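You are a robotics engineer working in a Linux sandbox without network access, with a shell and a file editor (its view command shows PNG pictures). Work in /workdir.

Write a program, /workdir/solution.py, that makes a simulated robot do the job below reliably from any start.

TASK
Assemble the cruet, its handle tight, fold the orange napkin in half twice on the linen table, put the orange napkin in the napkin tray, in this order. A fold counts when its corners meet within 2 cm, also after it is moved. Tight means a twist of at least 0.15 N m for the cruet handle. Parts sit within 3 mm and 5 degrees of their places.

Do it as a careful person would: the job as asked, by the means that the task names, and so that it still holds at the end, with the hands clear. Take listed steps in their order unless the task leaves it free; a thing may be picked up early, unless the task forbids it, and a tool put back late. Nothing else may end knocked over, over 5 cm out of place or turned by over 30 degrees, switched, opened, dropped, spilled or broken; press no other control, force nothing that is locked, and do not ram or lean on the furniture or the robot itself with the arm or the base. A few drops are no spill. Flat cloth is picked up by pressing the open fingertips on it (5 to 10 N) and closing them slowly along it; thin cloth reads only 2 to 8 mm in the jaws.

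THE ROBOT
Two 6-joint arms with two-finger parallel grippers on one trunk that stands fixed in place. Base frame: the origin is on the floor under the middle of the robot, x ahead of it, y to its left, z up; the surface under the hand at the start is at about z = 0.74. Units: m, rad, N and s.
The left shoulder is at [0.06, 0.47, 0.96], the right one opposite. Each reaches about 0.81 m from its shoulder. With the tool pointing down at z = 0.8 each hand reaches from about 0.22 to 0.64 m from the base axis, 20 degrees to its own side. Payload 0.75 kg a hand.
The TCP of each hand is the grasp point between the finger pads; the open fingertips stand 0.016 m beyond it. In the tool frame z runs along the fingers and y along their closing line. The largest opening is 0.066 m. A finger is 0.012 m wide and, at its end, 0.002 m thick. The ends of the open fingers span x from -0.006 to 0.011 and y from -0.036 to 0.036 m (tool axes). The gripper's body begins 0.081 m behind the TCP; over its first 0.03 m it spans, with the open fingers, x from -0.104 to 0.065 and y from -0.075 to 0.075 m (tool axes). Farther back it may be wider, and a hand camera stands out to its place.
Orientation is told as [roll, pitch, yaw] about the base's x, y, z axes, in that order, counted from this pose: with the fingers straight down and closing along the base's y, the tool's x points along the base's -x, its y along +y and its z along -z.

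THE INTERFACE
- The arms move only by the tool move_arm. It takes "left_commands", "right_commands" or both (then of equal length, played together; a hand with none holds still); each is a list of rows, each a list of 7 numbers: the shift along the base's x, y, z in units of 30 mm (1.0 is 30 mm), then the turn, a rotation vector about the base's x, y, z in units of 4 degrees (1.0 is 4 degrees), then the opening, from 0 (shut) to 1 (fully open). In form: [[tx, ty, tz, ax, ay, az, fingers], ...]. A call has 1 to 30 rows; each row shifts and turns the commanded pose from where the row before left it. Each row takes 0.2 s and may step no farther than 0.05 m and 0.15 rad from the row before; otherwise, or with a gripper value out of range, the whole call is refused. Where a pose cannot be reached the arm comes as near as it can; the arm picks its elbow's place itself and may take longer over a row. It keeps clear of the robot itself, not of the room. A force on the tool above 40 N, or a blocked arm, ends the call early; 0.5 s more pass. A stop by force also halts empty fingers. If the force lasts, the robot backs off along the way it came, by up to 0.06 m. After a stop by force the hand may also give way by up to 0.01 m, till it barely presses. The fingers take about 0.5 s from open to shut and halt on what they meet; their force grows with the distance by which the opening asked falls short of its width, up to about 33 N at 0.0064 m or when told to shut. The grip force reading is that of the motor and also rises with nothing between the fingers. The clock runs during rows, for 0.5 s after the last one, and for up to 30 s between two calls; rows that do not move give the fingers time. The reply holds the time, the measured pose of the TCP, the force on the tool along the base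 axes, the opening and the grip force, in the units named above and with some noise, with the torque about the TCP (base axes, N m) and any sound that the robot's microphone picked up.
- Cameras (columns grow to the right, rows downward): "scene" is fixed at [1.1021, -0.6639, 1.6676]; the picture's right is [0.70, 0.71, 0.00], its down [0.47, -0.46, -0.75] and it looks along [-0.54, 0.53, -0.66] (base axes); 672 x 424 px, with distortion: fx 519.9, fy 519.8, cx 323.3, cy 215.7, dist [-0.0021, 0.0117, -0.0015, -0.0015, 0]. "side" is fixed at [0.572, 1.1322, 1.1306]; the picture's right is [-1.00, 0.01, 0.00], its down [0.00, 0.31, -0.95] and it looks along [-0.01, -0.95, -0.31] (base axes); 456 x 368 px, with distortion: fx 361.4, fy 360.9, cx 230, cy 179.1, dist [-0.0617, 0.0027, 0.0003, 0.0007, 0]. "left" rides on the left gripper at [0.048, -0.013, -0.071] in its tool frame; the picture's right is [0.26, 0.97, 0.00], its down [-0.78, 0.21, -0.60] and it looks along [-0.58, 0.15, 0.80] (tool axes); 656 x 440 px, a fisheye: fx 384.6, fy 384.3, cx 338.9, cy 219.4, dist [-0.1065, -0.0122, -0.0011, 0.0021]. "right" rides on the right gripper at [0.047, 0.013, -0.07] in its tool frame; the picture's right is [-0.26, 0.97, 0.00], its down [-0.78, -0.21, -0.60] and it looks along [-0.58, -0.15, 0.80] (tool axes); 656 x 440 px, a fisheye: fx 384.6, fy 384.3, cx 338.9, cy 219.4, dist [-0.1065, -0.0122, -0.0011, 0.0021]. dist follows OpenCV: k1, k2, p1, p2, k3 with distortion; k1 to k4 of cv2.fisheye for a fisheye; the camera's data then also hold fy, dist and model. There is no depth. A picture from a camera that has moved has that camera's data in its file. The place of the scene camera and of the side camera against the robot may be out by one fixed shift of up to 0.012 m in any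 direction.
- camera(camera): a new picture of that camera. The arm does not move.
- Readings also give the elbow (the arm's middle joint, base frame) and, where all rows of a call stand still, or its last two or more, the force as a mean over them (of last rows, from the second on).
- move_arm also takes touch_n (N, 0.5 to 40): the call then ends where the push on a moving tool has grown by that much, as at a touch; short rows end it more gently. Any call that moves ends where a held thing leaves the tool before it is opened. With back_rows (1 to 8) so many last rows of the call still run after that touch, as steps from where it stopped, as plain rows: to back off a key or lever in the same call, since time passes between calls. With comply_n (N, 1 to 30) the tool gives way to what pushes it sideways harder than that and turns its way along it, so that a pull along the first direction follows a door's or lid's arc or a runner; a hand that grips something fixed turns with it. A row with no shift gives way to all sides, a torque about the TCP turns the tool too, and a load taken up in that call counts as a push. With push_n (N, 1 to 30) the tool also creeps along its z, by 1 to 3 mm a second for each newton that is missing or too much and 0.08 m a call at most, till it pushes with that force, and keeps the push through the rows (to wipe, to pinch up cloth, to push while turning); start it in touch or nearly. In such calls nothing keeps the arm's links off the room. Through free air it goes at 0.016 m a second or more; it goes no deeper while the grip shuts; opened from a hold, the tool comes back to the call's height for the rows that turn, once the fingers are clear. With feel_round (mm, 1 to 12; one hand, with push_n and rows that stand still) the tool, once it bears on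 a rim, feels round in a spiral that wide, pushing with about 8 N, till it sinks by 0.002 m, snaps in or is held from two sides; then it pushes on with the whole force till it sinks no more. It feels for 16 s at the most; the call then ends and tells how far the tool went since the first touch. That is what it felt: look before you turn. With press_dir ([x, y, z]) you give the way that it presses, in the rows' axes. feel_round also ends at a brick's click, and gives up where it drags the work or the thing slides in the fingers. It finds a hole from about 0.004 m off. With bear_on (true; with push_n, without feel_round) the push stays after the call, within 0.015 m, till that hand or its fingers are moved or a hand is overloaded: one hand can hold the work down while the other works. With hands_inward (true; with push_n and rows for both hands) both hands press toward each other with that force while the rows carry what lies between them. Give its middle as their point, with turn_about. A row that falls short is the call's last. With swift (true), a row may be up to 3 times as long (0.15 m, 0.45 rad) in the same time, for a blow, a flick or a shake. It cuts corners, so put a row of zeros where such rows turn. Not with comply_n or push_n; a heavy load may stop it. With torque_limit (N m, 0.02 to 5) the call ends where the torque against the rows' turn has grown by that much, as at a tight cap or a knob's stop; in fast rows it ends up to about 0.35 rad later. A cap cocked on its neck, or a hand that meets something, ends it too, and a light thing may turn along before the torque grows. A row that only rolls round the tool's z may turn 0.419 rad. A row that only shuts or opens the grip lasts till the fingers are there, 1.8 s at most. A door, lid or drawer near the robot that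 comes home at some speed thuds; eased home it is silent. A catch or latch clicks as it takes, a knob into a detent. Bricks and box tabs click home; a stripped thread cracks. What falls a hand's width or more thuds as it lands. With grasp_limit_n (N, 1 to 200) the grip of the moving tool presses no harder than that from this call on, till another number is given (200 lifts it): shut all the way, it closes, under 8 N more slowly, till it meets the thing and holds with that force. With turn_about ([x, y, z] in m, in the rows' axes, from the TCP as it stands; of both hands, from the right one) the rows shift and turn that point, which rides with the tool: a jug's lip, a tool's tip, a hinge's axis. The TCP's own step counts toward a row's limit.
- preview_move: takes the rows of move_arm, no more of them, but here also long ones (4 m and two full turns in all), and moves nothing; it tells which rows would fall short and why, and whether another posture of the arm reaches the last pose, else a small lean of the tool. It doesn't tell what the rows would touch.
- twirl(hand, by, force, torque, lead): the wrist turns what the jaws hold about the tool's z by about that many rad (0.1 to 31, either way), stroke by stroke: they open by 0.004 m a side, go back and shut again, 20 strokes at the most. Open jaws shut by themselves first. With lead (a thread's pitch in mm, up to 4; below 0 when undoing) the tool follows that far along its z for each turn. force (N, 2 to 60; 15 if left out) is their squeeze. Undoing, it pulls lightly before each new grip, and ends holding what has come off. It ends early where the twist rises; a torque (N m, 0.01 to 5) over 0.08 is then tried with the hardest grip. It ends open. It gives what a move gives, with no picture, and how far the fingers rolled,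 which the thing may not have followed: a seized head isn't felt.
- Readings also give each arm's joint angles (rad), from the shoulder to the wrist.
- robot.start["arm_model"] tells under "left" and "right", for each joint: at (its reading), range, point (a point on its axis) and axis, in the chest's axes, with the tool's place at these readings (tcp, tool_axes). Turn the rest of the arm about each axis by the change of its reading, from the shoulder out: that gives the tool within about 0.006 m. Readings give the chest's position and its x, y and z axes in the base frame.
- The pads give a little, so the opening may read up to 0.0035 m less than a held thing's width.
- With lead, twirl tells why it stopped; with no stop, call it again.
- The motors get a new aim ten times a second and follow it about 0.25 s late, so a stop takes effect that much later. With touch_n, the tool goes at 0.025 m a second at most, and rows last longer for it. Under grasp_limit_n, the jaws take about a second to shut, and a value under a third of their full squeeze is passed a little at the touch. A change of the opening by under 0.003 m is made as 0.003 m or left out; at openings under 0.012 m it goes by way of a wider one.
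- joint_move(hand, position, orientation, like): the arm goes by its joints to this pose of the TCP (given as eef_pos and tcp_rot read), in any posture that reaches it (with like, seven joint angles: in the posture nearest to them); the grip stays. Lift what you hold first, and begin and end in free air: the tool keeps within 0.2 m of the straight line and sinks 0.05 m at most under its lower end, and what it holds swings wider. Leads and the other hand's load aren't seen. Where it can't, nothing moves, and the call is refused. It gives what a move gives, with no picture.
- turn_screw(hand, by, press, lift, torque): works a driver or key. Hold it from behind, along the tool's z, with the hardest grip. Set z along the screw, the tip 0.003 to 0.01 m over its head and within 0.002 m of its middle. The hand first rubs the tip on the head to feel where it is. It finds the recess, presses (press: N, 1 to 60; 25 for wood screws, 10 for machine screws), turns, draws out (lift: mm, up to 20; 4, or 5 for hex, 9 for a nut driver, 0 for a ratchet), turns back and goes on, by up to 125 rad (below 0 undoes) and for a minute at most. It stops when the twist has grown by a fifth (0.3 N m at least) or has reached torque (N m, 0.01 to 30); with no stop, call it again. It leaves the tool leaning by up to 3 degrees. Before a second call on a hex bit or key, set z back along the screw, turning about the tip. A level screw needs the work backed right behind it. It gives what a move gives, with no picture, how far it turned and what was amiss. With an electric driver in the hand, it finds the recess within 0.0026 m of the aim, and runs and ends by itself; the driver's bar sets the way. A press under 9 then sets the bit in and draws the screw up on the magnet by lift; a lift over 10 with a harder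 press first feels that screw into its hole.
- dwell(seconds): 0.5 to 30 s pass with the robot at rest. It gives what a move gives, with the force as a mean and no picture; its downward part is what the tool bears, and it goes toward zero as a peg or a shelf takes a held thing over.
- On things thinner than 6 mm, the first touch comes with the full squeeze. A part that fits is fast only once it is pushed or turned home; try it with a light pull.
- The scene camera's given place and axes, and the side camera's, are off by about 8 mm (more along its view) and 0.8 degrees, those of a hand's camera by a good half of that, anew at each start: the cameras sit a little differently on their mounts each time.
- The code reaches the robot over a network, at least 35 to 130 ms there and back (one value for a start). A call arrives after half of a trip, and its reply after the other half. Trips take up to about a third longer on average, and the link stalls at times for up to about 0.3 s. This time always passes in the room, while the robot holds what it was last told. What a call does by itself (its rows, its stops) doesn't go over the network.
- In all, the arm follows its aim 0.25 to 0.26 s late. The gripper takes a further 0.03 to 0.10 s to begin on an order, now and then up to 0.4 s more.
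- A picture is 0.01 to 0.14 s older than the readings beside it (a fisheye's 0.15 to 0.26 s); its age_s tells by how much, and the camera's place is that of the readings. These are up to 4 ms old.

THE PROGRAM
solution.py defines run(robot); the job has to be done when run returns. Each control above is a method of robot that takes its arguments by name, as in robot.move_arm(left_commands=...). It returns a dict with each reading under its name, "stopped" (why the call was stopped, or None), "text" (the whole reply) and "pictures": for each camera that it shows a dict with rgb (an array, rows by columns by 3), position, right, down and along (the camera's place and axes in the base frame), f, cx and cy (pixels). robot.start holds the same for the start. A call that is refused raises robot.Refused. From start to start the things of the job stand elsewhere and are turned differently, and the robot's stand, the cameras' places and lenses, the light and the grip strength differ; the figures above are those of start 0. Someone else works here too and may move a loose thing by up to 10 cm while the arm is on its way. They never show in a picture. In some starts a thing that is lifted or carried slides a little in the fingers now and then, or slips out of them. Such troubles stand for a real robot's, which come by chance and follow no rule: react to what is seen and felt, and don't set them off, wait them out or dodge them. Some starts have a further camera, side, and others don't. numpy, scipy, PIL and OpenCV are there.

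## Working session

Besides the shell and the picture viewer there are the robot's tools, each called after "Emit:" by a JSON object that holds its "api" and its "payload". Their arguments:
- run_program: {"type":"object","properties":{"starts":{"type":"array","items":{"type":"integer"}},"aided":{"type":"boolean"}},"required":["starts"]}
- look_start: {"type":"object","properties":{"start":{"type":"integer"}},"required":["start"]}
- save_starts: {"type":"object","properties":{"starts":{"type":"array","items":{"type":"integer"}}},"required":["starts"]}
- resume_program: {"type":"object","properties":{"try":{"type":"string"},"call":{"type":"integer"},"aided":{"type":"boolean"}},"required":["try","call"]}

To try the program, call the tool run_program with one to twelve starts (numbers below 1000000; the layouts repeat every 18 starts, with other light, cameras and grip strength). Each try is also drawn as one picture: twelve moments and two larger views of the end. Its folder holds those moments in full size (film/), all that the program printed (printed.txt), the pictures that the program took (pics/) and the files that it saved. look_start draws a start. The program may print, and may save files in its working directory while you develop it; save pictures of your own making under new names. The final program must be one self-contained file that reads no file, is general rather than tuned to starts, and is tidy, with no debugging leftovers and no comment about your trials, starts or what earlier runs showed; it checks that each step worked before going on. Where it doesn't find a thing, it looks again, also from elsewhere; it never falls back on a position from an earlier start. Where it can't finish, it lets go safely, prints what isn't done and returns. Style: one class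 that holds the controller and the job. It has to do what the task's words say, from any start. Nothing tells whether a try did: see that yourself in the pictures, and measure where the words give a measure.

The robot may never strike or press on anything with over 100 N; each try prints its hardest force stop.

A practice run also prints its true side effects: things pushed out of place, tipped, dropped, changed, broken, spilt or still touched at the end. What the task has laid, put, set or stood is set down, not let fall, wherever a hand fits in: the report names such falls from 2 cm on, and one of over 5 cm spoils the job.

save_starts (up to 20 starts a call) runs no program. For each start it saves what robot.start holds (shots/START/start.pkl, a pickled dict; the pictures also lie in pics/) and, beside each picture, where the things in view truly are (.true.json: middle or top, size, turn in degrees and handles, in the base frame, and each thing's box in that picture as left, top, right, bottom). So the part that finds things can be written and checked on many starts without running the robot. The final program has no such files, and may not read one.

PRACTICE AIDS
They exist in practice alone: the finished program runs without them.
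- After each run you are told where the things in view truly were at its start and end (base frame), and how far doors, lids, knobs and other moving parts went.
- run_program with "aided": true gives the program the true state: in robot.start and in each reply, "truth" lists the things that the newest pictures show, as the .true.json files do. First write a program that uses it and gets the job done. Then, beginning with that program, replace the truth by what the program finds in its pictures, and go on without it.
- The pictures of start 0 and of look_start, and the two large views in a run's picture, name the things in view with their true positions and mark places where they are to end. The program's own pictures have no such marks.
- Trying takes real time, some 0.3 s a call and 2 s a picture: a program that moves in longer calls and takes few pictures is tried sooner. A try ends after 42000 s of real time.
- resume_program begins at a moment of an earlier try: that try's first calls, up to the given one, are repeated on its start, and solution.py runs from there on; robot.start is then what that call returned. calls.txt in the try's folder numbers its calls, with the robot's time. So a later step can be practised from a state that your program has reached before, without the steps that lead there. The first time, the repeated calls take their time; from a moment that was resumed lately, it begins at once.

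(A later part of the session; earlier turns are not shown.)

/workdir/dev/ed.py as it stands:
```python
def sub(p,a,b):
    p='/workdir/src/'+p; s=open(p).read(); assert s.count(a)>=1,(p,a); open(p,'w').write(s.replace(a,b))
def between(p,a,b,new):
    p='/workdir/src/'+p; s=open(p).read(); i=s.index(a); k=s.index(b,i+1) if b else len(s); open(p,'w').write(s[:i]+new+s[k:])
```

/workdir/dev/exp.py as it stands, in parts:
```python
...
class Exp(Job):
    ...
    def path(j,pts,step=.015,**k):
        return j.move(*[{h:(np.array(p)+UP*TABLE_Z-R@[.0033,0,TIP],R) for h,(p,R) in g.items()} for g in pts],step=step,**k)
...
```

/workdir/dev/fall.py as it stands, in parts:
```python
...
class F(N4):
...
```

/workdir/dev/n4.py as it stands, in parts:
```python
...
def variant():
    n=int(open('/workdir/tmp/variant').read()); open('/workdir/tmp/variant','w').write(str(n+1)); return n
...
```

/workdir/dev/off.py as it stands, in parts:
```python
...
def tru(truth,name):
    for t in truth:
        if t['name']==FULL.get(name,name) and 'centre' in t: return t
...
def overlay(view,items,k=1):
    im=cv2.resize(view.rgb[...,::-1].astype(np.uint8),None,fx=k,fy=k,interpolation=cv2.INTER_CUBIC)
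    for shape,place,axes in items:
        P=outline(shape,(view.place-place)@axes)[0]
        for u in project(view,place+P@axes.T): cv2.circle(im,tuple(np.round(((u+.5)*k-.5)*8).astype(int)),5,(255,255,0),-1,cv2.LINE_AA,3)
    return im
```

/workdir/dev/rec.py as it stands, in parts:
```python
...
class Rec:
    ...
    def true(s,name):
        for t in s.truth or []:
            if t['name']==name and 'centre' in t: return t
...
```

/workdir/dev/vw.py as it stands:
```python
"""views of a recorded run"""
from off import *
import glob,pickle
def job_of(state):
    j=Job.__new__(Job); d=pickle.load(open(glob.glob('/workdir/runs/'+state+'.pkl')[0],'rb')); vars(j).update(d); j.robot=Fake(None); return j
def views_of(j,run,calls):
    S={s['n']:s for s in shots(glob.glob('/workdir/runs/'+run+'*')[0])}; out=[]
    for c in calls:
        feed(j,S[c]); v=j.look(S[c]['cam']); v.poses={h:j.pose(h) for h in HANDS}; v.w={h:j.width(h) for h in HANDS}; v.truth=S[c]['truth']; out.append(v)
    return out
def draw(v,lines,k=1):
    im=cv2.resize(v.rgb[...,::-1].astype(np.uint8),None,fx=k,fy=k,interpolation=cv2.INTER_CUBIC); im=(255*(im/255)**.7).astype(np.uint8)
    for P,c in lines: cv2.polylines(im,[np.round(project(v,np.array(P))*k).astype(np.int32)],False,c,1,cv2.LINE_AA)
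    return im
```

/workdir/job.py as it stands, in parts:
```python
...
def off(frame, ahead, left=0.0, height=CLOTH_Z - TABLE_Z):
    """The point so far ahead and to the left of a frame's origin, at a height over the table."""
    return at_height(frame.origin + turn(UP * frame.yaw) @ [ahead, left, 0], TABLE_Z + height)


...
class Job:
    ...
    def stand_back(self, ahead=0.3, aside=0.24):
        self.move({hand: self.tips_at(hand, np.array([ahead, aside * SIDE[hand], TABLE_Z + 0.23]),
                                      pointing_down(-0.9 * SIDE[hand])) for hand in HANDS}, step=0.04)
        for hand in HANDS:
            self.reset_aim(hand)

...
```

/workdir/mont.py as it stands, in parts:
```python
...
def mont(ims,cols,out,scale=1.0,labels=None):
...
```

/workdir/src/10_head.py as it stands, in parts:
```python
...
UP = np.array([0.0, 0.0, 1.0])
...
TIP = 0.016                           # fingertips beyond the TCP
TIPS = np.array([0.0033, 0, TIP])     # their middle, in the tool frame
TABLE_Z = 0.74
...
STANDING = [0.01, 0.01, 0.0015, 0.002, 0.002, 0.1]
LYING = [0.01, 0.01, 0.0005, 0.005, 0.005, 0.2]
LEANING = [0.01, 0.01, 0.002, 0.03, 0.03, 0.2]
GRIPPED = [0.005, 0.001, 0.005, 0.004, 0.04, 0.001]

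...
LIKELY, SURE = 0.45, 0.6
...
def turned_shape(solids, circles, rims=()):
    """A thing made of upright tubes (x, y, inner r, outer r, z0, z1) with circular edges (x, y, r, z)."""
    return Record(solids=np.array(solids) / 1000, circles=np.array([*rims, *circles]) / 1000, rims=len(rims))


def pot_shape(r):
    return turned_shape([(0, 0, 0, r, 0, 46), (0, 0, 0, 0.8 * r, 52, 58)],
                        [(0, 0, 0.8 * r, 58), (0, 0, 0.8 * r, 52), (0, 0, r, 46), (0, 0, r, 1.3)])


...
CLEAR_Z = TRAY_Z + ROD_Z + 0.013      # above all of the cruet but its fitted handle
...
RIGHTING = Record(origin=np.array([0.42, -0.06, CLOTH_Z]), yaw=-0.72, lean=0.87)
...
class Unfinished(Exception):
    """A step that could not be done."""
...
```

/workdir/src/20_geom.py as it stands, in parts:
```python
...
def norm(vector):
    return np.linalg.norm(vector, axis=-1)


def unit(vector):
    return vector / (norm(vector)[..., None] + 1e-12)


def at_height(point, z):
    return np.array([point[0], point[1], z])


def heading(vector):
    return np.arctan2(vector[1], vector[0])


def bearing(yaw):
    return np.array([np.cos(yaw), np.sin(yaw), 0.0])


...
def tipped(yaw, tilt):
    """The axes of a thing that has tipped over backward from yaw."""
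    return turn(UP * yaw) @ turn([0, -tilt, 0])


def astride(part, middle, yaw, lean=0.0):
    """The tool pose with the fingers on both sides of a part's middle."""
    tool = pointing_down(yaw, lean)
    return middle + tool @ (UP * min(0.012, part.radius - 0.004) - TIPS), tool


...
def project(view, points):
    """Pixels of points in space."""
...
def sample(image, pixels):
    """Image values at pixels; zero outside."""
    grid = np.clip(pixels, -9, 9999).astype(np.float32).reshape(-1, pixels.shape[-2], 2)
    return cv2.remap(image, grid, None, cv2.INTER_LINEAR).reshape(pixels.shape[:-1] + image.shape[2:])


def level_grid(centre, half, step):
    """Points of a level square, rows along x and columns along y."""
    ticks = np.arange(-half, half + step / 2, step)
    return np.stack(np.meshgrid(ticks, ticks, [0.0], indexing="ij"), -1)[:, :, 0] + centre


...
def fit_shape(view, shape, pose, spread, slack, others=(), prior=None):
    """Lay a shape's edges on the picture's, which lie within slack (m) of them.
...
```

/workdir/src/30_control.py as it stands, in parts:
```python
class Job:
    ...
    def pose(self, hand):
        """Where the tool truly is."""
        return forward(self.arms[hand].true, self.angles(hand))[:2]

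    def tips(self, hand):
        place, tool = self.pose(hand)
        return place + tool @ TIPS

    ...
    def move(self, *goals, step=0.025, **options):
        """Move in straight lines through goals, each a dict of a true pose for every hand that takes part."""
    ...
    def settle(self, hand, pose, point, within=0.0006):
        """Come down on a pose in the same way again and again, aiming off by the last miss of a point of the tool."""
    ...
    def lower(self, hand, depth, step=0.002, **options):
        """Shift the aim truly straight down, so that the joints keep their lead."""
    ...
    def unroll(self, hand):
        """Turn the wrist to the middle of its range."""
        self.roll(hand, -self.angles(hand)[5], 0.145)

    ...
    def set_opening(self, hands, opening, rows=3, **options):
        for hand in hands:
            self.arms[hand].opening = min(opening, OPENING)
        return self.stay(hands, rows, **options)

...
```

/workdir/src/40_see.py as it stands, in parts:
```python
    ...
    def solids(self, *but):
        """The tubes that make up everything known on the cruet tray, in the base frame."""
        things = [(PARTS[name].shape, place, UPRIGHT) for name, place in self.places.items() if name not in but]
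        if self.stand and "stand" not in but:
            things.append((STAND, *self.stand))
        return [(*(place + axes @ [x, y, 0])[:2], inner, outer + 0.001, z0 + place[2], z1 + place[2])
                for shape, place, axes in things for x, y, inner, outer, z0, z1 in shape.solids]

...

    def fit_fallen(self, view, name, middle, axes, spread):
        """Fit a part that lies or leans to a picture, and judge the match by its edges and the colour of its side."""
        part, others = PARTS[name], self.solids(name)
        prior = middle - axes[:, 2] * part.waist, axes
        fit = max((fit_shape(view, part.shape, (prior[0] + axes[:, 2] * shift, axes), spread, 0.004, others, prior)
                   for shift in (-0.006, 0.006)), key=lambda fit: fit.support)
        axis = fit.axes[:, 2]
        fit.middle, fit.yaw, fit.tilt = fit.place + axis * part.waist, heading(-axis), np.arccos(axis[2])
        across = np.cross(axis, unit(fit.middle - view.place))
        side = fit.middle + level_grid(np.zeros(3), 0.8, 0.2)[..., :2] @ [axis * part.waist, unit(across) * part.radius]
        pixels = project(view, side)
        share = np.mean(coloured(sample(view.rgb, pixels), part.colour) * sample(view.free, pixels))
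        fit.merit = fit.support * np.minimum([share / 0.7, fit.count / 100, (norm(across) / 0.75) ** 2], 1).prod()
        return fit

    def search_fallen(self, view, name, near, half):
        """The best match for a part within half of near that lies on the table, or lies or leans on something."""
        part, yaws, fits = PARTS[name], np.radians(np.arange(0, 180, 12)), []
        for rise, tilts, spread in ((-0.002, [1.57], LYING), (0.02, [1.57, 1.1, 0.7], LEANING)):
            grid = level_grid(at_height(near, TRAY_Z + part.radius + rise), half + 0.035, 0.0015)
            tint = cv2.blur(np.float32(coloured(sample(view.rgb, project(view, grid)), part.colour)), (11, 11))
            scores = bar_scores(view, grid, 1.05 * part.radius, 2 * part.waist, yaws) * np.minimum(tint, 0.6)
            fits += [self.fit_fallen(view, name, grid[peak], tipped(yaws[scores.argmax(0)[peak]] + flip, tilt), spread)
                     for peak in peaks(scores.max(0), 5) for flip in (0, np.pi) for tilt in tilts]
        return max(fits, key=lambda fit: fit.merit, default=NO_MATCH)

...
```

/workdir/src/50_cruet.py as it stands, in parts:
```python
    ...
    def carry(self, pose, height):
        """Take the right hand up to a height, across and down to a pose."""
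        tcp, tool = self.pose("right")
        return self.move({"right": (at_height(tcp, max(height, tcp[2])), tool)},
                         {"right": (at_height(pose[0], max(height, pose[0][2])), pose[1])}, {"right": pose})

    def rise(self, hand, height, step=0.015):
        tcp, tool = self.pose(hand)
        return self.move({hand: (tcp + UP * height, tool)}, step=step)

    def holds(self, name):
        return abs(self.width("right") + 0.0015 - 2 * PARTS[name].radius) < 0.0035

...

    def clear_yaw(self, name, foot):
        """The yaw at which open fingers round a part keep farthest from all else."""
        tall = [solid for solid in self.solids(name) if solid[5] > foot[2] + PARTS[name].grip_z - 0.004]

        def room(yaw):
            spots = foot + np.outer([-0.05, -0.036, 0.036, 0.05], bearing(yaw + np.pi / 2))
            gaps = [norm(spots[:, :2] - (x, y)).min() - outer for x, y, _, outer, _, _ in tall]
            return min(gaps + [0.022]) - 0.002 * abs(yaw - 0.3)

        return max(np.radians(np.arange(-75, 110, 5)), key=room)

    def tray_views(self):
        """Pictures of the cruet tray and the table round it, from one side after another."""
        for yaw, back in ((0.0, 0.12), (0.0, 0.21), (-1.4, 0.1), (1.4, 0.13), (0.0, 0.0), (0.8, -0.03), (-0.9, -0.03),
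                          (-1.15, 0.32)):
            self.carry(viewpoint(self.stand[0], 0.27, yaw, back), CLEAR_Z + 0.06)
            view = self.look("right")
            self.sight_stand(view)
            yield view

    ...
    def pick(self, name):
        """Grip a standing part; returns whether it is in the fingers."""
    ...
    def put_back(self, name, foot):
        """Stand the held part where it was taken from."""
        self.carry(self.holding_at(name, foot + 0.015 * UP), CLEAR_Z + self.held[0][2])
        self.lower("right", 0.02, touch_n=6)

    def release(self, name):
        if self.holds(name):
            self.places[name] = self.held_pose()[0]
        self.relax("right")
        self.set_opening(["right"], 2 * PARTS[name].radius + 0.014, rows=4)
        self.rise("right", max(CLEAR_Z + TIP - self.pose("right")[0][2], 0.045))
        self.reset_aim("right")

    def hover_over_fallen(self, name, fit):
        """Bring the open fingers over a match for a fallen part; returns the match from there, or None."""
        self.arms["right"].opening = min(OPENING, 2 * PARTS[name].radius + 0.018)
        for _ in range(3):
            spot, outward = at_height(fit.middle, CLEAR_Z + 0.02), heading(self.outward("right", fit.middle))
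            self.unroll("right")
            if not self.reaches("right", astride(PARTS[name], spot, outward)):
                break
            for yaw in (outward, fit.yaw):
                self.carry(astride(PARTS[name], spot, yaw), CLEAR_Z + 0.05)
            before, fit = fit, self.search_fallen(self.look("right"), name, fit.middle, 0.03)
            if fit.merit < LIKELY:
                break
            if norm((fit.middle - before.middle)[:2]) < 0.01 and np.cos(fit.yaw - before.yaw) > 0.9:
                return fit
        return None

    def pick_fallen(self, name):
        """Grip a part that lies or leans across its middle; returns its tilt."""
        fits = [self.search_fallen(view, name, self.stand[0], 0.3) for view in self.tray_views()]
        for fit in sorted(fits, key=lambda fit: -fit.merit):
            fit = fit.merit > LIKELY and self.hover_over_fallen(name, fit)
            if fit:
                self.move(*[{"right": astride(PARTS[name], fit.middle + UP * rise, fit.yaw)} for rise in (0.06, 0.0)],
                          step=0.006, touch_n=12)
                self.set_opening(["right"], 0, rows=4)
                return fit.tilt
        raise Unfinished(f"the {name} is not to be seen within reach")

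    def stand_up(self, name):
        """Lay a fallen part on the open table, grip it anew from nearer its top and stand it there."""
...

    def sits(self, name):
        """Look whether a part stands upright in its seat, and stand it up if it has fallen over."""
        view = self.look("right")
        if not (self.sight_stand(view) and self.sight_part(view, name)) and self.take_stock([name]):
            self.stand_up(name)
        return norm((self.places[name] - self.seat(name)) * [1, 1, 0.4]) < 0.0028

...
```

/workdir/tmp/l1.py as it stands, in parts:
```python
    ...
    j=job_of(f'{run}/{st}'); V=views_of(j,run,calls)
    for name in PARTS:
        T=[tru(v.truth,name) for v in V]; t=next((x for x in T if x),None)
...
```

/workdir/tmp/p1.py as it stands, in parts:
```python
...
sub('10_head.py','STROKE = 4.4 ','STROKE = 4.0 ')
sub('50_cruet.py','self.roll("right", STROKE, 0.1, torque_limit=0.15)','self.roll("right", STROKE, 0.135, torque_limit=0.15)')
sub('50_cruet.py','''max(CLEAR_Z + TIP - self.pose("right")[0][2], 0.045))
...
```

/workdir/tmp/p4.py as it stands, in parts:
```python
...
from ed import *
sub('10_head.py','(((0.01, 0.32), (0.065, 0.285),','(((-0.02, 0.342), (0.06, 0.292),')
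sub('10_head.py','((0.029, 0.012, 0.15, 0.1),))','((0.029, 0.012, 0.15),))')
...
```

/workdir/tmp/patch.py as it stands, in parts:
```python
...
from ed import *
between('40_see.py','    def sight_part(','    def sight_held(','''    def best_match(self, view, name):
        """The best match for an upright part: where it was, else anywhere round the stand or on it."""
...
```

View /workdir/tmp/m.png

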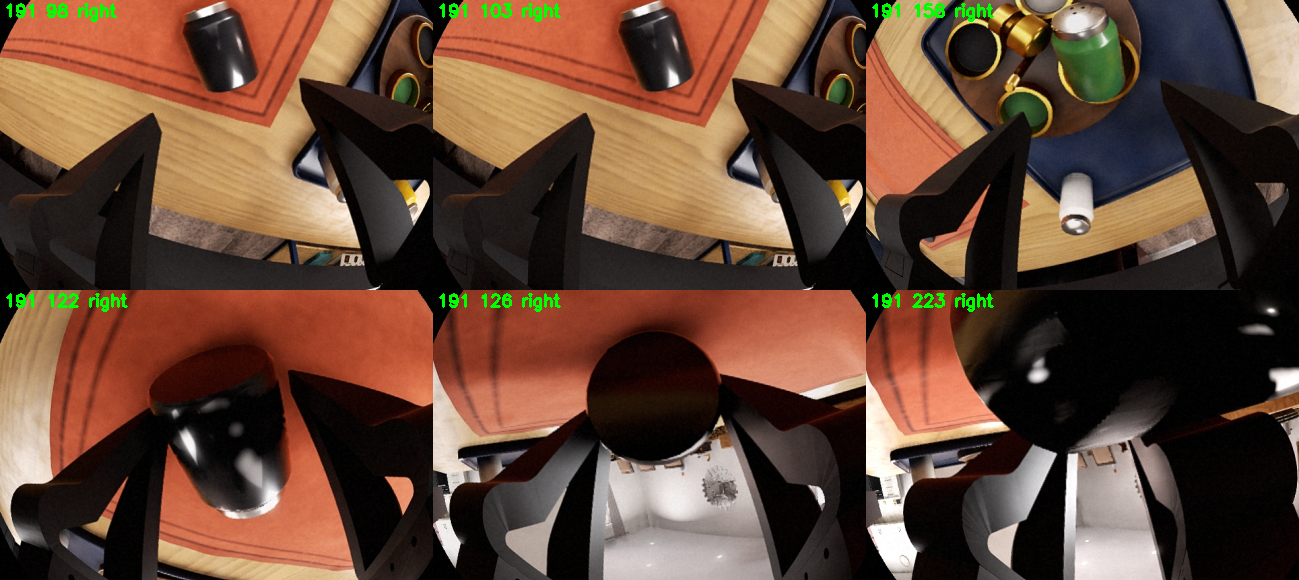

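```bash
cd /workdir; cat > tmp/l2.py <<'E'
import sys; sys.path[:0]=['/workdir/dev','/workdir']
from vw import *
ims=[]
def side(run,st,call,name,yaw,tilt,srun=None):
    j=job_of(st); v=views_of(j,run,[call])[0]; t=tru(v.truth,name); P=PARTS[name]; ax=tipped(np.radians(yaw),np.radians(tilt)); a=ax[:,2]
    foot=np.array(t['centre'])-a*P.height/2; c=unit(np.cross(a,foot-v.place))
    Z,R=np.meshgrid(np.arange(72,-8,-.2),np.arange(-28,28,.2),indexing='ij')
    im=sample(v.rgb,project(v,foot+Z[...,None]*a/1e3+R[...,None]*c/1e3))[...,::-1]; im=(255*(im/255)**.7).astype(np.uint8).copy()
    for z in range(0,71,10): cv2.line(im,(0,(72-z)*5),(12,(72-z)*5),(255,255,0),1); cv2.line(im,(134,(72-z)*5),(146,(72-z)*5),(255,255,0),1)
    ims.append(im)
side('191','190_start6/fallen',111,'pepper',-138,91); side('178_start26','178_start26/fit_part90',97,'oregano',205,62); side('154_start22','154_start22/fit_part7*',78,'salt',-43,90)
side('191','190_start6/fallen',158,'handle',195,74); side('191','190_start6/fallen',158,'oregano',162,63)
cv2.imwrite('/workdir/tmp/m.png',np.hstack(ims))
E
rm tmp/m.png; python3 tmp/l2.py
```

```text
(no output)
```

View /workdir/tmp/m.png

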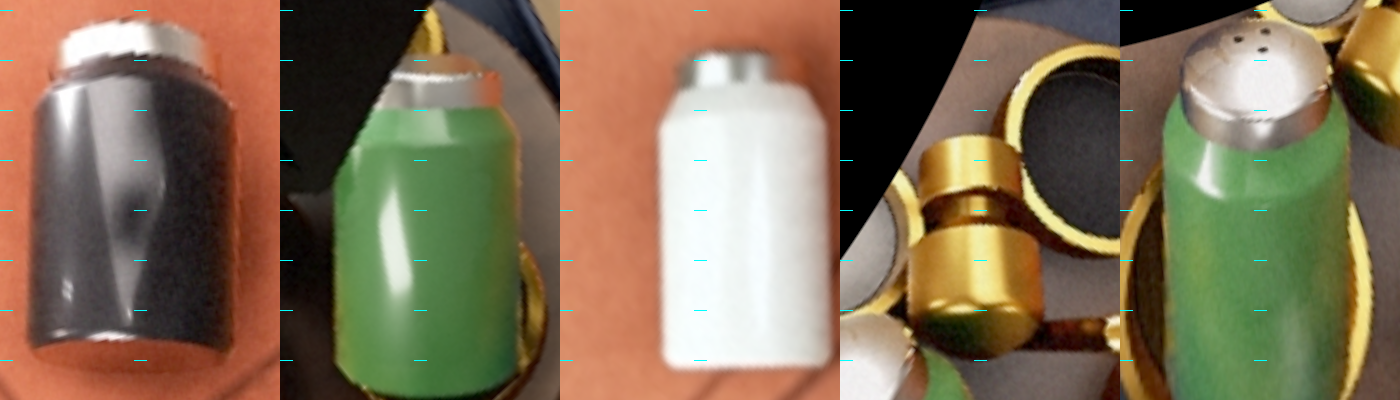

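```bash
cd /workdir; cat > tmp/p.py <<'E'
import sys; sys.path[:0]=['/workdir/dev']
from ed import *
between('10_head.py','def pot_shape(','POTS = ','''def cruet_part(colour, seat, shape, height, grip_z, waist, profile=None):
    """seat: its place on the stand; shape, profile: its edges from above and from the side;
    grip_z: height of the fingertips on it; waist: height at which it is gripped when it has fallen over."""
    return Record(colour=colour, seat=np.array(seat), shape=shape, profile=profile or shape, radius=shape.solids[0, 3],
                  height=height, grip_z=grip_z, waist=waist)


def pot(colour, x, y, r):
    body, cap = (0, 0, 0, r, 0, 46), [(0, 0, 0.8 * r, 58), (0, 0, 0.8 * r, 52)]
    shape = turned_shape([body, (0, 0, 0, 0.8 * r, 52, 58)], cap + [(0, 0, r, 46), (0, 0, r, 1.3)])
    profile = turned_shape([body, (0, 0, 0, 0.9 * r, 47, 50.5), (0, 0, 0, 0.8 * r, 52, 58)], cap + [(0, 0, r, 0.8)])
    return cruet_part(colour, (x, y, 0.012), shape, 0.062, 0.02, 0.025, profile)


COLUMN = turned_shape([(0, 0, 0, 10.3, 0, 55)], [(0, 0, 10.3, 55), (0, 0, 3.1, 55), (0, 0, 10.3, 0)])
HANDLE = turned_shape([(0, 0, 0, 12.5, 20, 35.7), (0, 0, 0, 11, 0, 10.5), (0, 0, 0, 9, 36, 39)],
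                      [(0, 0, 12.5, 35.7), (0, 0, 12.5, 20), (0, 0, 11, 10.5), (0, 0, 11, 0)])
PARTS = {"column": cruet_part("brown", (0, 0, 0.012), COLUMN, 0.055, 0.02, 0.028),
         "handle": cruet_part("gold", (0, 0, 0.067), HANDLE, 0.041, 0.007, 0.022),
         "mustard": pot("gold", -0.0333, -0.0333, 23.9), "oregano": pot("green", -0.0333, 0.0333, 18.4),
         "pepper": pot("black", 0.0333, 0.0333, 20.9), "salt": pot("white", 0.0333, -0.0333, 16)}
''')
sub('10_head.py','LYING = [0.01, 0.01, 0.0005, 0.005, 0.005, 0.2]\nLEANING = [0.01, 0.01, 0.002, 0.03, 0.03, 0.2]\n','FALLEN = [0.01, 0.01, 0.001, 0.015, 0.015, 0.2]\n')
between('40_see.py','    def fit_fallen(','        axis = fit.axes[:, 2]','''    def fit_fallen(self, view, name, middle, axes):
        """Fit a part that lies or leans to a picture, and judge the match by its edges and the colour of its side."""
        part, others = PARTS[name], self.solids(name)
        fit = max((fit_shape(view, part.profile, (middle - axes[:, 2] * height, axes), FALLEN, 0.004, others)
                   for height in (part.waist - 0.005, part.waist + 0.005)), key=lambda fit: fit.support)
        fit = fit_shape(view, part.profile, (fit.place, fit.axes), FALLEN, 0.003, others)
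''')
sub('40_see.py','for rise, tilts, spread in ((-0.002, [1.57], LYING), (0.02, [1.57, 1.1, 0.7], LEANING)):','for rise, tilts in ((-0.002, [1.57]), (0.02, [1.57, 1.1, 0.7])):')
sub('40_see.py','+ flip, tilt), spread)','+ flip, tilt))')
E
python3 tmp/p.py; ./build.sh; cat > tmp/l3.py <<'E'
import sys; sys.path[:0]=['/workdir/dev','/workdir']
from vw import *
ims=[];L=[]
C=[('191','190_start6/fallen',c,n) for c,n in ((98,'pepper'),(103,'pepper'),(111,'pepper'),(158,'oregano'),(158,'handle'),(204,'column'),(208,'column'))]+[('178_start26','178_start26/fit_part90',c,'oregano') for c in (97,102)]+[('154_start22','154_start22/fit_part7*',78,'salt')]
for run,st,c,name in C:
    j=job_of(st); v=views_of(j,run,[c])[0]; t=tru(v.truth,name); A=[]; ff=j.fit_fallen; j.fit_fallen=lambda *a:A.append(ff(*a)) or A[-1]
    f=j.search_fallen(v,name,np.array(t['centre']),.03); e=(f.place+f.axes[:,2]*PARTS[name].height/2-t['centre'])*1e3
    print(c,name,t['tilt'],f'{f.merit:.2f} s{f.support:.2f}',e,f't{np.degrees(f.tilt):.0f} y{np.degrees(f.yaw):.0f} flipped {max(a.merit for a in A if np.cos(a.yaw-f.yaw)<0):.2f}')
    ims.append(cv2.getRectSubPix(overlay(v,[(PARTS[name].profile,f.place,f.axes)],1),(200,200),tuple(map(float,project(v,f.middle))))); L.append(f'{f.merit:.2f}')
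mont(ims,10,'/workdir/tmp/m.png',.7,L)
E
python3 tmp/l3.py; python3 tmp/l1.py
```

```text
98 pepper 91 0.56 s0.56 [-3.8 -5.8 -1.5] t94 y-136 flipped 0.46
103 pepper 91 0.59 s0.59 [-3.8 -5.9 -2.0] t94 y-135 flipped 0.44
111 pepper 91 0.75 s0.75 [ 0.3 -0.9  1.3] t89 y-137 flipped 0.47
158 oregano 63 0.79 s0.86 [ 1.5 -1.2  1.1] t62 y161 flipped 0.48
158 handle 74 0.53 s0.75 [  4.8   8.5 -20.2] t90 y15 flipped 0.47
204 column 90 0.93 s0.93 [ 2.5  0.7 -2.0] t91 y162 flipped 0.92
208 column 90 0.94 s0.94 [ 2.5  0.1 -2.1] t92 y162 flipped 0.77
97 oregano 62 0.62 s0.62 [ 4.0  2.4  2.1] t63 y-158 flipped 0.50
102 oregano 62 0.81 s0.81 [-1.4  0.1 -1.5] t63 y-156 flipped 0.51
78 salt 90 0.87 s0.87 [ -8.3 -11.2   2.9] t89 y-43 flipped 0.65
_start1 column 90: .68 X | .81 X | .74 e5,-2 t90 y176 | .89 e3,-1 t90 y-14 | .68 X | 4.5s
_start1 handle 93: .42 X | .58 e6,8 t90 y11 | .52 X | .47 X | .54 X | 4.1s
_start1 oregano 90: .61 e14,-0 t89 y-140 | .30 X | .78 e4,-0 t90 y41 | .90 e4,1 t89 y40 | .40 e10,-1 t89 y40 | 3.6s
_start1 pepper 13: .47 X | .64 X | .55 X | .49 X | .41 X | 4.4s
_start2 handle 146: .36 X | .63 e7,3 t40 y-16 | .47 X | .39 X | .57 e5,0 t90 y28 | 3.8s
_start3 handle 79: .35 X | .46 X | .46 X | .50 X | .49 X | 3.9s
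_start3 pepper 91: .83 e5,1 t90 y-79 | .63 X | .53 X | .57 X | .45 X | 4.2s
_start3 salt 90: .66 X | .68 X | .56 X | .27 X | .67 X | 4.2s
_start4 handle 152: .43 e12,-10 t64 y15 | .49 e7,-12 t90 y-166 | .42 X | .35 X | .33 X | 4.1s
_start4 pepper 91: .37 X | .68 X | .49 X | .60 X | .44 X | 4.4s
_start4 salt 90: .83 e2,-0 t90 y-103 | .81 e4,-2 t91 y-102 | .87 e8,18 t91 y-103 | .38 X | .55 X | 4.3s
_start5 handle 93: .39 X | .63 e15,19 t90 y3 | .42 X | .55 X | .52 e14,-2 t90 y4 | 4.3s
_start5 oregano 90: .77 e2,0 t89 y-45 | .34 e8,-2 t90 y-18 | .58 e3,-2 t90 y-44 | .72 e1,-1 t90 y-45 | .09 X | 4.2s
_start6 column 90: .98 e1,1 t91 y-18 | .76 e1,2 t90 y-18 | .71 X | .75 X | .00 e2,1 t91 y-18 | 4.4s
_start6 handle 74: .53 e6,3 t63 y9 | .44 e1,0 t90 y-164 | .40 X | .40 X | .39 X | 4.2s
_start6 oregano 63: .82 e1,2 t62 y-19 | .73 e3,-3 t63 y-20 | .81 e3,-4 t64 y-17 | .72 e12,-2 t89 y177 | .85 e2,2 t62 y-19 | 4.1s
_start6 pepper 91: .84 e3,1 t89 y42 | .60 X | .55 X | .55 X | .54 X | 4.1s
start22 salt 91: .91 e6,4 t88 y138 | .51 X | .42 X | .85 e7,2 t89 y138 | .58 X | 4.1s
start26 oregano 62: .72 e8,-1 t61 y26 | .84 e4,2 t62 y26 | .89 e2,-1 t62 y25 | .91 e3,-1 t62 y24 | .38 e3,-4 t90 y109 | 4.0s
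```

```bash
cd /workdir; cat > tmp/p.py <<'E'
import sys; sys.path[:0]=['/workdir/dev']
from ed import *
between('10_head.py','def cruet_part(','POTS = ','''def cruet_part(colour, seat, height, grips, solids, neck, circles):
    """A part in mm. seat: its place on the stand; grips: the heights at which it is held upright and fallen over;
    neck: further solids, which show only from the side."""
    return Record(colour=colour, seat=np.array(seat) / 1000, height=height / 1000, radius=solids[0][3] / 1000,
                  grip_z=grips[0] / 1000, waist=grips[1] / 1000,
                  shape=turned_shape(solids, circles), profile=turned_shape(solids + neck, circles))


def pot(colour, x, y, r):
    part = cruet_part(colour, (x, y, 12), 62, (20, 25), [(0, 0, 0, r, 0, 46), (0, 0, 0, 0.8 * r, 52, 58)],
                      [(0, 0, 0, 0.9 * r, 47, 50.5)],
                      [(0, 0, 0.8 * r, 58), (0, 0, 0.8 * r, 52), (0, 0, r, 46), (0, 0, r, 1.3)])
    part.profile.circles = part.profile.circles[[0, 1, 3]]    # from the side its shoulder is no edge
    return part


PARTS = {
    "column": cruet_part("brown", (0, 0, 12), 55, (20, 28), [(0, 0, 0, 10.3, 0, 55)], [],
                         [(0, 0, 10.3, 55), (0, 0, 3.1, 55), (0, 0, 10.3, 0)]),
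    "handle": cruet_part("gold", (0, 0, 67), 41, (7, 25),
                         [(0, 0, 0, 12.5, 20, 35.7), (0, 0, 0, 11, 0, 10.5), (0, 0, 0, 9, 36, 39)],
                         [(0, 0, 0, 6.8, 10.5, 20)],
                         [(0, 0, 12.5, 35.7), (0, 0, 12.5, 20), (0, 0, 11, 10.5), (0, 0, 11, 0)]),
    "mustard": pot("gold", -33.3, -33.3, 23.9),
    "oregano": pot("green", -33.3, 33.3, 18.4),
    "pepper": pot("black", 33.3, 33.3, 20.9),
    "salt": pot("white", 33.3, -33.3, 16),
}
''')
sub('50_cruet.py','''            spot, outward = at_height(fit.middle, CLEAR_Z + 0.02), heading(self.outward("right", fit.middle))
''','''            spot = at_height(fit.middle - 0.015 * bearing(fit.yaw), CLEAR_Z + 0.02)
            outward = heading(self.outward("right", spot))
''')
sub('50_cruet.py','''                self.move(*[{"right": astride(PARTS[name], fit.middle + UP * rise, fit.yaw)} for rise in (0.06, 0.0)],
                          step=0.006, touch_n=12)
''','''                self.move({"right": astride(PARTS[name], at_height(fit.middle, CLEAR_Z + 0.01), fit.yaw)})
                self.move({"right": astride(PARTS[name], fit.middle, fit.yaw)}, step=0.006, touch_n=12)
''')
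E
python3 tmp/p.py; ./build.sh; python3 tmp/l3.py; sed -i 's/^    for name in PARTS:/    for name in sys.argv[1:] or PARTS:/' tmp/l1.py; python3 tmp/l1.py handle
cat > solution.py <<'E'
import sys; sys.path[:0]=['/workdir/dev']
from fall import *
def run(robot):
    s,names=((6,('pepper','oregano','column','handle')),(5,('handle','oregano')),(4,('salt','pepper','handle')),(1,('oregano','column','handle')))[variant()]
    j=F(robot,f'190_start{s}/fallen'); spots=[np.array([x,-.58,TABLE_Z]) for x in (.36,.43,.5,.57)]
    for n in names:
        j.stand_up(n); t=j.robot.true(FULL[n])
        if t and t['tilt']<3 and j.pick(n): j.put_back(n,spots.pop()); j.release(n)
        elif t and norm(t['centre']-RIGHTING.origin)<.06: break
E
echo 0 > tmp/variant
```

```text
98 pepper 91 0.51 s0.51 [-4.4 -6.3 -0.7] t92 y-132 flipped 0.42
103 pepper 91 0.54 s0.54 [-3.5 -6.0 -1.1] t94 y-135 flipped 0.41
111 pepper 91 0.73 s0.73 [ 0.0 -1.1  1.9] t89 y-137 flipped 0.49
158 oregano 63 0.80 s0.86 [ 1.4 -1.2  1.1] t62 y161 flipped 0.53
158 handle 74 0.52 s0.71 [  7.0   0.3 -20.9] t90 y15 flipped 0.47
204 column 90 0.93 s0.93 [ 2.5  0.7 -2.0] t91 y162 flipped 0.92
208 column 90 0.94 s0.94 [ 2.5  0.1 -2.1] t92 y162 flipped 0.77
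97 oregano 62 0.62 s0.62 [ 4.0  2.4  2.0] t63 y-158 flipped 0.47
102 oregano 62 0.81 s0.81 [-1.8  0.1 -1.2] t63 y-156 flipped 0.51
78 salt 90 0.89 s0.89 [ -8.4 -11.8   3.5] t89 y-43 flipped 0.66
_start1 handle 93: .39 X | .51 X | .52 X | .50 X | .53 X | 4.5s
_start2 handle 146: .36 X | .62 e18,-21 t90 y-17 | .47 X | .55 X | .52 e9,1 t63 y40 | 4.1s
_start3 handle 79: .37 X | .45 X | .43 X | .56 X | .49 X | 3.9s
_start4 handle 152: .36 e6,-11 t90 y1 | .55 e14,-12 t90 y-166 | .44 X | .38 X | .34 X | 4.4s
_start5 handle 93: .40 X | .63 e16,19 t90 y3 | .39 X | .50 X | .64 e1,12 t40 y6 | 4.3s
_start6 handle 74: .48 e4,0 t90 y-178 | .43 X | .42 X | .53 X | .39 X | 4.5s
```

Emit:
{"api": "resume_program", "payload": {"try": "190_start6", "call": 74, "aided": true}}

```text
start 6: the program ran to its end; ended at 491 s after 144 calls; force stops 0; side effects: none; picture: runs/192_start6/film.png
truly, at the start (base frame, m): salt pot middle [0.355, -0.272, 0.775], turned -90.0 degrees; pepper pot middle [0.355, -0.342, 0.775], turned -90.0 degrees; oregano pot middle [0.433, -0.45, 0.775], turned -90.0 degrees; mustard pot middle [0.352, -0.418, 0.775], turned -90.0 degrees; cruet column middle [0.5, -0.45, 0.771], turned -90.0 degrees; cruet handle middle [0.55, -0.42, 0.764], turned -90.0 degrees; orange napkin middle [0.513, -0.011, 0.741], its own corners [[0.324, 0.155, 0.741], [0.35, -0.2, 0.741], [0.7, -0.173, 0.741], [0.675, 0.173, 0.741]], 98% lying open; linen table top [0.545, -0.02, 0.74], turned -90.0 degrees; napkin tray top [0.445, 0.32, 0.745], turned -90.0 degrees; cruet tray middle [0.445, -0.36, 0.746], turned -90.0 degrees; cruet stand middle [0.489, -0.324, 0.783], turned -90.0 degrees; napkin tray middle [0.445, 0.32, 0.755], turned -90.0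 degrees
truly, at the end (base frame, m): salt pot middle [0.355, -0.272, 0.775], turned -90.0 degrees; pepper pot middle [0.559, -0.581, 0.771], turned -63.0 degrees; oregano pot middle [0.471, -0.361, 0.784], turned -97.0 degrees; mustard pot middle [0.352, -0.418, 0.775], turned -90.0 degrees; cruet column middle [0.412, -0.056, 0.768], turned -21.0 degrees; cruet handle middle [0.51, -0.332, 0.776], turned -49.0 degrees; orange napkin middle [0.513, -0.011, 0.741], its own corners [[0.324, 0.155, 0.741], [0.35, -0.2, 0.741], [0.7, -0.173, 0.741], [0.675, 0.173, 0.741]], 98% lying open; linen table top [0.545, -0.02, 0.74], turned -90.0 degrees; napkin tray top [0.445, 0.32, 0.745], turned -90.0 degrees; cruet stand middle [0.489, -0.324, 0.783], turned -90.0 degrees; napkin tray middle [0.445, 0.32, 0.755], turned -90.0 degrees; cruet tray middle [0.445, -0.36, 0.746], turned -90.0 degrees
```

Emit:
{"api": "resume_program", "payload": {"try": "190_start5", "call": 70, "aided": true}}

```text
start 5: the program ran to its end; ended at 331 s after 73 calls; force stops 0; side effects: none; picture: runs/193_start5/film.png
truly, at the start (base frame, m): salt pot middle [0.355, -0.272, 0.775], turned -90.0 degrees; pepper pot middle [0.355, -0.342, 0.775], turned -90.0 degrees; oregano pot middle [0.433, -0.45, 0.775], turned -90.0 degrees; mustard pot middle [0.352, -0.418, 0.775], turned -90.0 degrees; cruet column middle [0.5, -0.45, 0.771], turned -90.0 degrees; cruet handle middle [0.55, -0.42, 0.764], turned -90.0 degrees; orange napkin middle [0.481, -0.031, 0.741], its own corners [[0.296, 0.14, 0.741], [0.313, -0.215, 0.741], [0.664, -0.198, 0.741], [0.648, 0.149, 0.741]], 98% lying open; linen table top [0.545, -0.02, 0.74], turned -90.0 degrees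; napkin tray top [0.445, 0.32, 0.745], turned -90.0 degrees; cruet stand middle [0.489, -0.324, 0.783], turned -90.0 degrees; cruet tray middle [0.445, -0.36, 0.746], turned -90.0 degrees
truly, at the end (base frame, m): salt pot middle [0.355, -0.272, 0.775], turned -90.0 degrees; pepper pot middle [0.352, -0.338, 0.775], turned -89.0 degrees; oregano pot middle [0.381, -0.387, 0.762], turned -134.0 degrees; mustard pot middle [0.352, -0.418, 0.775], turned -90.0 degrees; cruet column middle [0.49, -0.416, 0.771], turned -117.0 degrees; cruet handle middle [0.525, -0.453, 0.757], turned -104.0 degrees; orange napkin middle [0.481, -0.031, 0.741], its own corners [[0.296, 0.14, 0.741], [0.313, -0.215, 0.741], [0.664, -0.198, 0.741], [0.648, 0.149, 0.741]], 98% lying open; linen table top [0.545, -0.02, 0.74], turned -90.0 degrees; napkin tray top [0.445, 0.32, 0.745], turned -90.0 degrees; cruet tray middle [0.445, -0.36, 0.746], turned -90.0 degrees; cruet stand middle [0.489, -0.324, 0.783], turned -90.0 degrees; napkin tray middle [0.445, 0.32, 0.755], turned -90.0 degrees
```

```bash
cd /workdir; cut -c1-130 runs/19[23]*/out.txt | sed 's/659,//;s/\.0\b//g'
```

```text
[98] close 0.57 [409,-126,761] tilt90 yaw-136 true[407,-124,761] tilt91
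[103] opening w[405] [404,-132,747] true[409,-126,761] tilt90
[110] opening w[504] [419,-62,745] true[413,-56,761] tilt91
[114] opening w[407] [427,-65,755] true[414,-54,761] tilt90
  !! [115] pepper pot (413 -56 761) -> (419 -58 792) -62 tilt 1
[120] opening w[559] [416,-57,756] true[420,-59,772] tilt0
[123] STOOD pepper true[420,-59,772] tilt0
[123-128] pick pepper -> True w0.0406 fit(420.2 -59.8 740.5) s0.90 n203 c0.00
  ** [131] stopped in row 11 (right hand): the force on the tool changed by as much as was asked; the commanded pose now 
[128-131] put_back pepper (570 -580 740) -> None 
[158] close 0.65 [477,-362,786] tilt62 yaw161 true[475,-361,786] tilt63
  ** [160] stopped in row 8 (right hand): the force on the tool changed by as much as was asked; the commanded pose now l
  !! [161] oregano pot (475 -361 786) -> (473 -363 785) -97 tilt 77
[163] opening w[0] [473,-360,805] true[473,-363,785] tilt77
  !! [164] oregano pot (473 -363 785) -> (471 -361 784) -97 tilt 69
[167] opening w[512] [474,-361,810] true[471,-361,784] tilt69
[170] STOOD oregano true[471,-361,784] tilt69
[193] close 0.83 [614,-367,749] tilt91 yaw162 true[611,-367,750] tilt90
  ** [195] stopped in row 18 (right hand): the force on the tool changed by as much as was asked; the commanded pose now 
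[198] opening w[183] [611,-368,740] true[611,-368,750] tilt90
[205] opening w[284] [415,-64,746] true[414,-59,750] tilt90
[209] opening w[183] [426,-65,756] true[416,-56,751] tilt90
  !! [210] cruet column (415 -61 757) -> (414 -55 802) -17 tilt 178
[215] opening w[343] [418,-61,773] true[412,-56,768] tilt180
[218] STOOD column true[412,-56,768] tilt180
[93] close 0.37 [532,-457,755] tilt90 yaw-13 true[525,-453,757] tilt93
[98] close 0.38 [518,-454,755] tilt90 yaw169 true[525,-453,757] tilt93
[103] close 0.35 [528,-458,754] tilt91 yaw167 true[525,-453,757] tilt93
[107] close 0.28 [482,-235,778] tilt63 yaw178 true[525,-453,757] tilt93
FAIL the handle is not to be seen within reach
[108] STOOD handle true[525,-453,757] tilt93
[131] close 0.63 [381,-389,764] tilt89 yaw135 true[381,-387,762] tilt90
  ** [133] stopped in row 8 (right hand): the force on the tool changed by as much as was asked; the commanded pose now l
[136] opening w[0] [377,-385,804] true[381,-387,762] tilt90
[140] opening w[507] [378,-385,806] true[381,-387,762] tilt90
[143] STOOD oregano true[381,-387,762] tilt90
```

```bash
cd /workdir; cat > tmp/l4.py <<'E'
import sys; sys.path[:0]=['/workdir/dev','/workdir']
from vw import *
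ims=[];L=[]
for run,st,c,name in [('193','190_start5/fallen',c,'handle') for c in (93,98,103)]+[('191','190_start6/fallen',158,'handle')]:
    j=job_of(st); v=views_of(j,run,[c])[0]; t=tru(v.truth,name); A=[]; ff=j.fit_fallen; j.fit_fallen=lambda *a:A.append(ff(*a)) or A[-1]
    f=j.search_fallen(v,name,np.array(t['centre']),.03); e=(f.place+f.axes[:,2]*PARTS[name].height/2-t['centre'])*1e3
    print(c,name,t['tilt'],f'{f.merit:.2f} s{f.support:.2f} n{f.count}',e,f't{np.degrees(f.tilt):.0f} y{np.degrees(f.yaw):.0f} flipped {max(a.merit for a in A if np.cos(a.yaw-f.yaw)<0):.2f}')
    ims.append(cv2.getRectSubPix(overlay(v,[(PARTS[name].profile,f.place,f.axes)],2),(300,300),tuple(map(float,2*project(v,np.array(t['centre'])))))); L.append(f'{f.merit:.2f}')
mont(ims,4,'/workdir/tmp/m.png',1.,L)
E
rm tmp/m.png; python3 tmp/l4.py
```

```text
93 handle 93 0.36 s0.36 n142 [ 4.9 -3.6 -3.4] t91 y163 flipped 0.32
98 handle 93 0.36 s0.41 n132 [ 3.6 -4.9 -2.7] t91 y168 flipped 0.29
103 handle 93 0.37 s0.44 n130 [ 3.5 -5.0 -2.0] t90 y166 flipped 0.26
158 handle 74 0.52 s0.71 n74 [  7.0   0.3 -20.9] t90 y15 flipped 0.47
```

View /workdir/tmp/m.png

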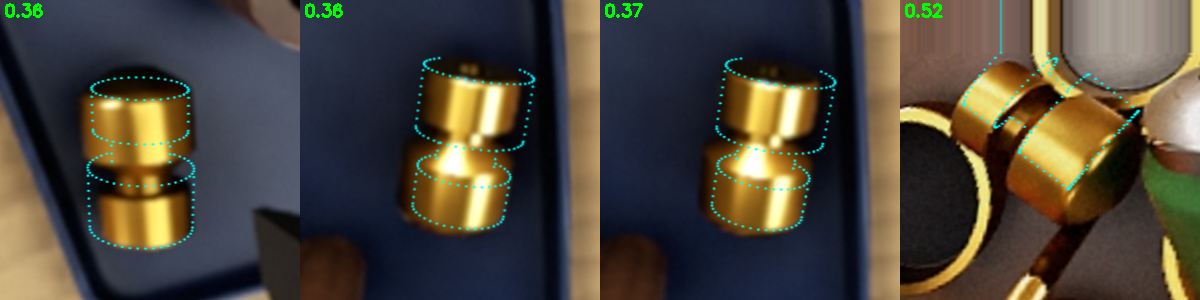

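```bash
cd /workdir; cat > tmp/p.py <<'E'
import sys; sys.path[:0]=['/workdir/dev']
from ed import *
between('10_head.py','def cruet_part(','POTS = ','''def cruet_part(colour, seat, height, grip_z, waist, shape, profile):
    """seat: its place on the stand; grip_z, waist: the heights at which it is gripped standing and fallen over;
    shape, profile: its edges from above and from the side."""
    return Record(colour=colour, seat=np.array(seat), height=height, grip_z=grip_z, waist=waist,
                  shape=shape, profile=profile, radius=shape.solids[0, 3])


def pot(colour, x, y, r):
    body, shoulder, cap = (0, 0, 0, r, 0, 46), (0, 0, 0, 0.9 * r, 47, 50.5), (0, 0, 0, 0.8 * r, 52, 58)
    cap_edges = [(0, 0, 0.8 * r, 58), (0, 0, 0.8 * r, 52)]
    return cruet_part(colour, (x, y, 0.012), 0.062, 0.02, 0.025,
                      turned_shape([body, cap], cap_edges + [(0, 0, r, 46), (0, 0, r, 1.3)]),
                      turned_shape([body, shoulder, cap], cap_edges + [(0, 0, r, 0.8)]))


COLUMN = turned_shape([(0, 0, 0, 10.3, 0, 55)], [(0, 0, 10.3, 55), (0, 0, 3.1, 55), (0, 0, 10.3, 0)])
HANDLE = turned_shape([(0, 0, 0, 12.5, 20, 35.7), (0, 0, 0, 11, 0, 10.5), (0, 0, 0, 9, 36, 39)],
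                      [(0, 0, 12.5, 35.7), (0, 0, 12.5, 20), (0, 0, 11, 10.5), (0, 0, 11, 0)])
HANDLE_PROFILE = turned_shape([(0, 0, 0, 12.7, 21.5, 36), (0, 0, 0, 10.8, 0, 12.3), (0, 0, 0, 4.5, 12.3, 19)],
                              [(0, 0, 12.7, 36), (0, 0, 12.7, 21.5), (0, 0, 10.8, 12.3), (0, 0, 10.8, 0)])
PARTS = {"column": cruet_part("brown", (0, 0, 0.012), 0.055, 0.02, 0.028, COLUMN, COLUMN),
         "handle": cruet_part("gold", (0, 0, 0.067), 0.041, 0.007, 0.026, HANDLE, HANDLE_PROFILE),
         "mustard": pot("gold", -0.0333, -0.0333, 23.9), "oregano": pot("green", -0.0333, 0.0333, 18.4),
         "pepper": pot("black", 0.0333, 0.0333, 20.9), "salt": pot("white", 0.0333, -0.0333, 16)}
''')
sub('40_see.py','''        side = fit.middle + level_grid(np.zeros(3), 0.8, 0.2)[..., :2] @ [axis * part.waist, unit(across) * part.radius]
        pixels = project(view, side)
''','''        side = level_grid([1.25, 0, 0], 1, 0.25)[..., :2] @ [axis * part.height / 3, unit(across) * part.radius * 0.75]
        pixels = project(view, fit.place + side)
''')
sub('40_see.py','1.05 * part.radius, 2 * part.waist, yaws','1.05 * part.radius, 0.85 * part.height, yaws')
sub('40_see.py','''(middle - axes[:, 2] * height, axes), FALLEN, 0.004, others)
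                   for height in (part.waist - 0.005, part.waist + 0.005))''','''(middle - axes[:, 2] * height, axes), FALLEN, 0.004, others)
                   for height in (0.35 * part.height, 0.5 * part.height))''')
between('50_cruet.py','    def clear_yaw(','    def tray_views(','''    def room(self, name, tips, yaw, reach):
        """The gap between all but a part and open fingers that reach so far to each side, up to what is ample."""
        spots = tips + np.outer([-reach - 0.014, -reach, reach, reach + 0.014], bearing(yaw + np.pi / 2))
        return min([norm(spots[:, :2] - (x, y)).min() - outer
                    for x, y, _, outer, _, top in self.solids(name) if top > tips[2] - 0.004] + [0.022])

    def clear_yaw(self, name, foot):
        """The yaw at which open fingers round a standing part keep farthest from all else."""
        return max(np.radians(np.arange(-75, 110, 5)),
                   key=lambda yaw: self.room(name, foot + UP * PARTS[name].grip_z, yaw, 0.036) - 0.002 * abs(yaw - 0.3))

''')
between('50_cruet.py','    def pick_fallen(','    def sits(','''    def find_fallen(self, name):
        """Look for a part that lies or leans, from afar and then from close above."""
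        fits = [self.search_fallen(view, name, self.stand[0], 0.3) for view in self.tray_views()]
        for fit in sorted(fits, key=lambda fit: -fit.merit):
            fit = fit.merit > LIKELY and self.hover_over_fallen(name, fit)
            if fit:
                return fit
        raise Unfinished(f"the {name} is not to be seen within reach")

    def pick_fallen(self, name, fit):
        """Grip a fallen part across, where there is room; returns how far from its waist toward its top."""
        part, axis = PARTS[name], fit.axes[:, 2]
        shift = max(np.linspace(-1, 1, 9) * (part.height - part.waist) / 2.2, key=lambda shift: self.room(
            name, fit.middle + shift * axis, fit.yaw, part.radius + 0.008) - 0.1 * abs(shift))
        place, tool = astride(part, fit.middle + shift * axis + 0.002 * UP, fit.yaw)
        self.move({"right": (at_height(place, CLEAR_Z + TIP), tool)})
        self.move({"right": (place, tool)}, step=0.006, touch_n=12)
        if self.tips("right")[2] < fit.middle[2] + shift * axis[2]:
            self.set_opening(["right"], 0, rows=4)
        return shift

    def stand_up(self, name):
        """Lay a fallen part on the open table, grip it anew from nearer its top and stand it there."""
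        def at(height, lean, shift=0.0):
            return astride(part, off(RIGHTING, -shift, 0, height), RIGHTING.yaw, lean)

        self.stand_back()
        part, fit = PARTS[name], self.find_fallen(name)
        shift = self.pick_fallen(name, fit)
        if self.holds(name):
            self.rise("right", CLEAR_Z + 0.045 - self.pose("right")[0][2])
            self.unroll("right")
            self.carry(at(part.radius + 0.012, np.pi / 2 - fit.tilt, shift), CLEAR_Z)
        if self.holds(name):
            self.lower("right", 0.011)
            self.set_opening(["right"], 2 * part.radius + 0.006)
            self.move({"right": at(part.radius, RIGHTING.lean)})
            self.settle("right", at(part.radius, RIGHTING.lean), TIPS, 0.002)
            self.set_opening(["right"], 0, rows=4)
            self.move(*[{"right": at(0.045, RIGHTING.lean - swing)} for swing in (0.0, np.pi / 2)])
        if self.holds(name):
            self.lower("right", 0.048 - part.waist, touch_n=6)
        self.release(name)
        self.places[name] = RIGHTING.origin

''')
sub('50_cruet.py','2 * PARTS[name].radius + 0.018)','2 * PARTS[name].radius + 0.014)')
E
python3 tmp/p.py; ./build.sh; python3 tmp/l4.py; python3 tmp/l3.py | cut -c1-70; python3 tmp/l1.py handle; echo 0 > tmp/variant
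```

```text
93 handle 93 0.70 s0.70 n144 [ 0.3 -2.1 -2.0] t90 y-13 flipped 0.36
98 handle 93 0.69 s0.69 n141 [-1.1 -2.0 -1.8] t90 y-13 flipped 0.42
103 handle 93 0.74 s0.74 n141 [-1.5 -2.0 -2.3] t90 y-14 flipped 0.55
158 handle 74 0.61 s0.61 n116 [ 11.2   1.8   1.5] t62 y27 flipped 0.48
98 pepper 91 0.77 s0.77 [ 0.4 -1.0 -3.4] t92 y-137 flipped 0.49
103 pepper 91 0.69 s0.69 [ 0.9 -1.3 -3.0] t91 y-136 flipped 0.44
111 pepper 91 0.41 s0.41 [ 5.5  3.8 -0.6] t90 y-136 flipped 0.32
158 oregano 63 0.80 s0.88 [ 1.5 -1.2  0.2] t62 y162 flipped 0.47
158 handle 74 0.61 s0.61 [ 11.2   1.8   1.5] t62 y27 flipped 0.48
204 column 90 0.94 s0.94 [ 2.9  0.5 -1.8] t91 y-18 flipped 0.93
208 column 90 0.94 s0.94 [ 2.5  0.1 -2.2] t92 y162 flipped 0.78
97 oregano 62 0.54 s0.58 [ 4.2  2.5  1.5] t63 y-158 flipped 0.49
102 oregano 62 0.81 s0.81 [-1.4  0.1 -1.7] t63 y-156 flipped 0.48
78 salt 90 0.87 s0.87 [ -8.3 -11.2   2.9] t89 y-43 flipped 0.70
_start1 handle 93: .57 e7,10 t63 y13 | .59 e19,8 t63 y-8 | .55 X | .55 X | .65 e6,7 t91 y-164 | 4.7s
_start2 handle 146: .53 X | .65 e7,0 t40 y-19 | .45 X | .38 X | .56 e9,1 t62 y32 | 4.6s
_start3 handle 79: .35 X | .43 X | .43 X | .51 X | .43 X | 4.3s
_start4 handle 152: .49 e14,-8 t63 y24 | .55 X | .42 X | .51 X | .33 X | 4.5s
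_start5 handle 93: .37 X | .65 e13,-3 t90 y175 | .69 e9,-2 t90 y171 | .50 X | .57 e12,-3 t90 y170 | 4.6s
_start6 handle 74: .48 X | .52 X | .45 X | .45 X | .50 e12,3 t63 y179 | 4.5s
```

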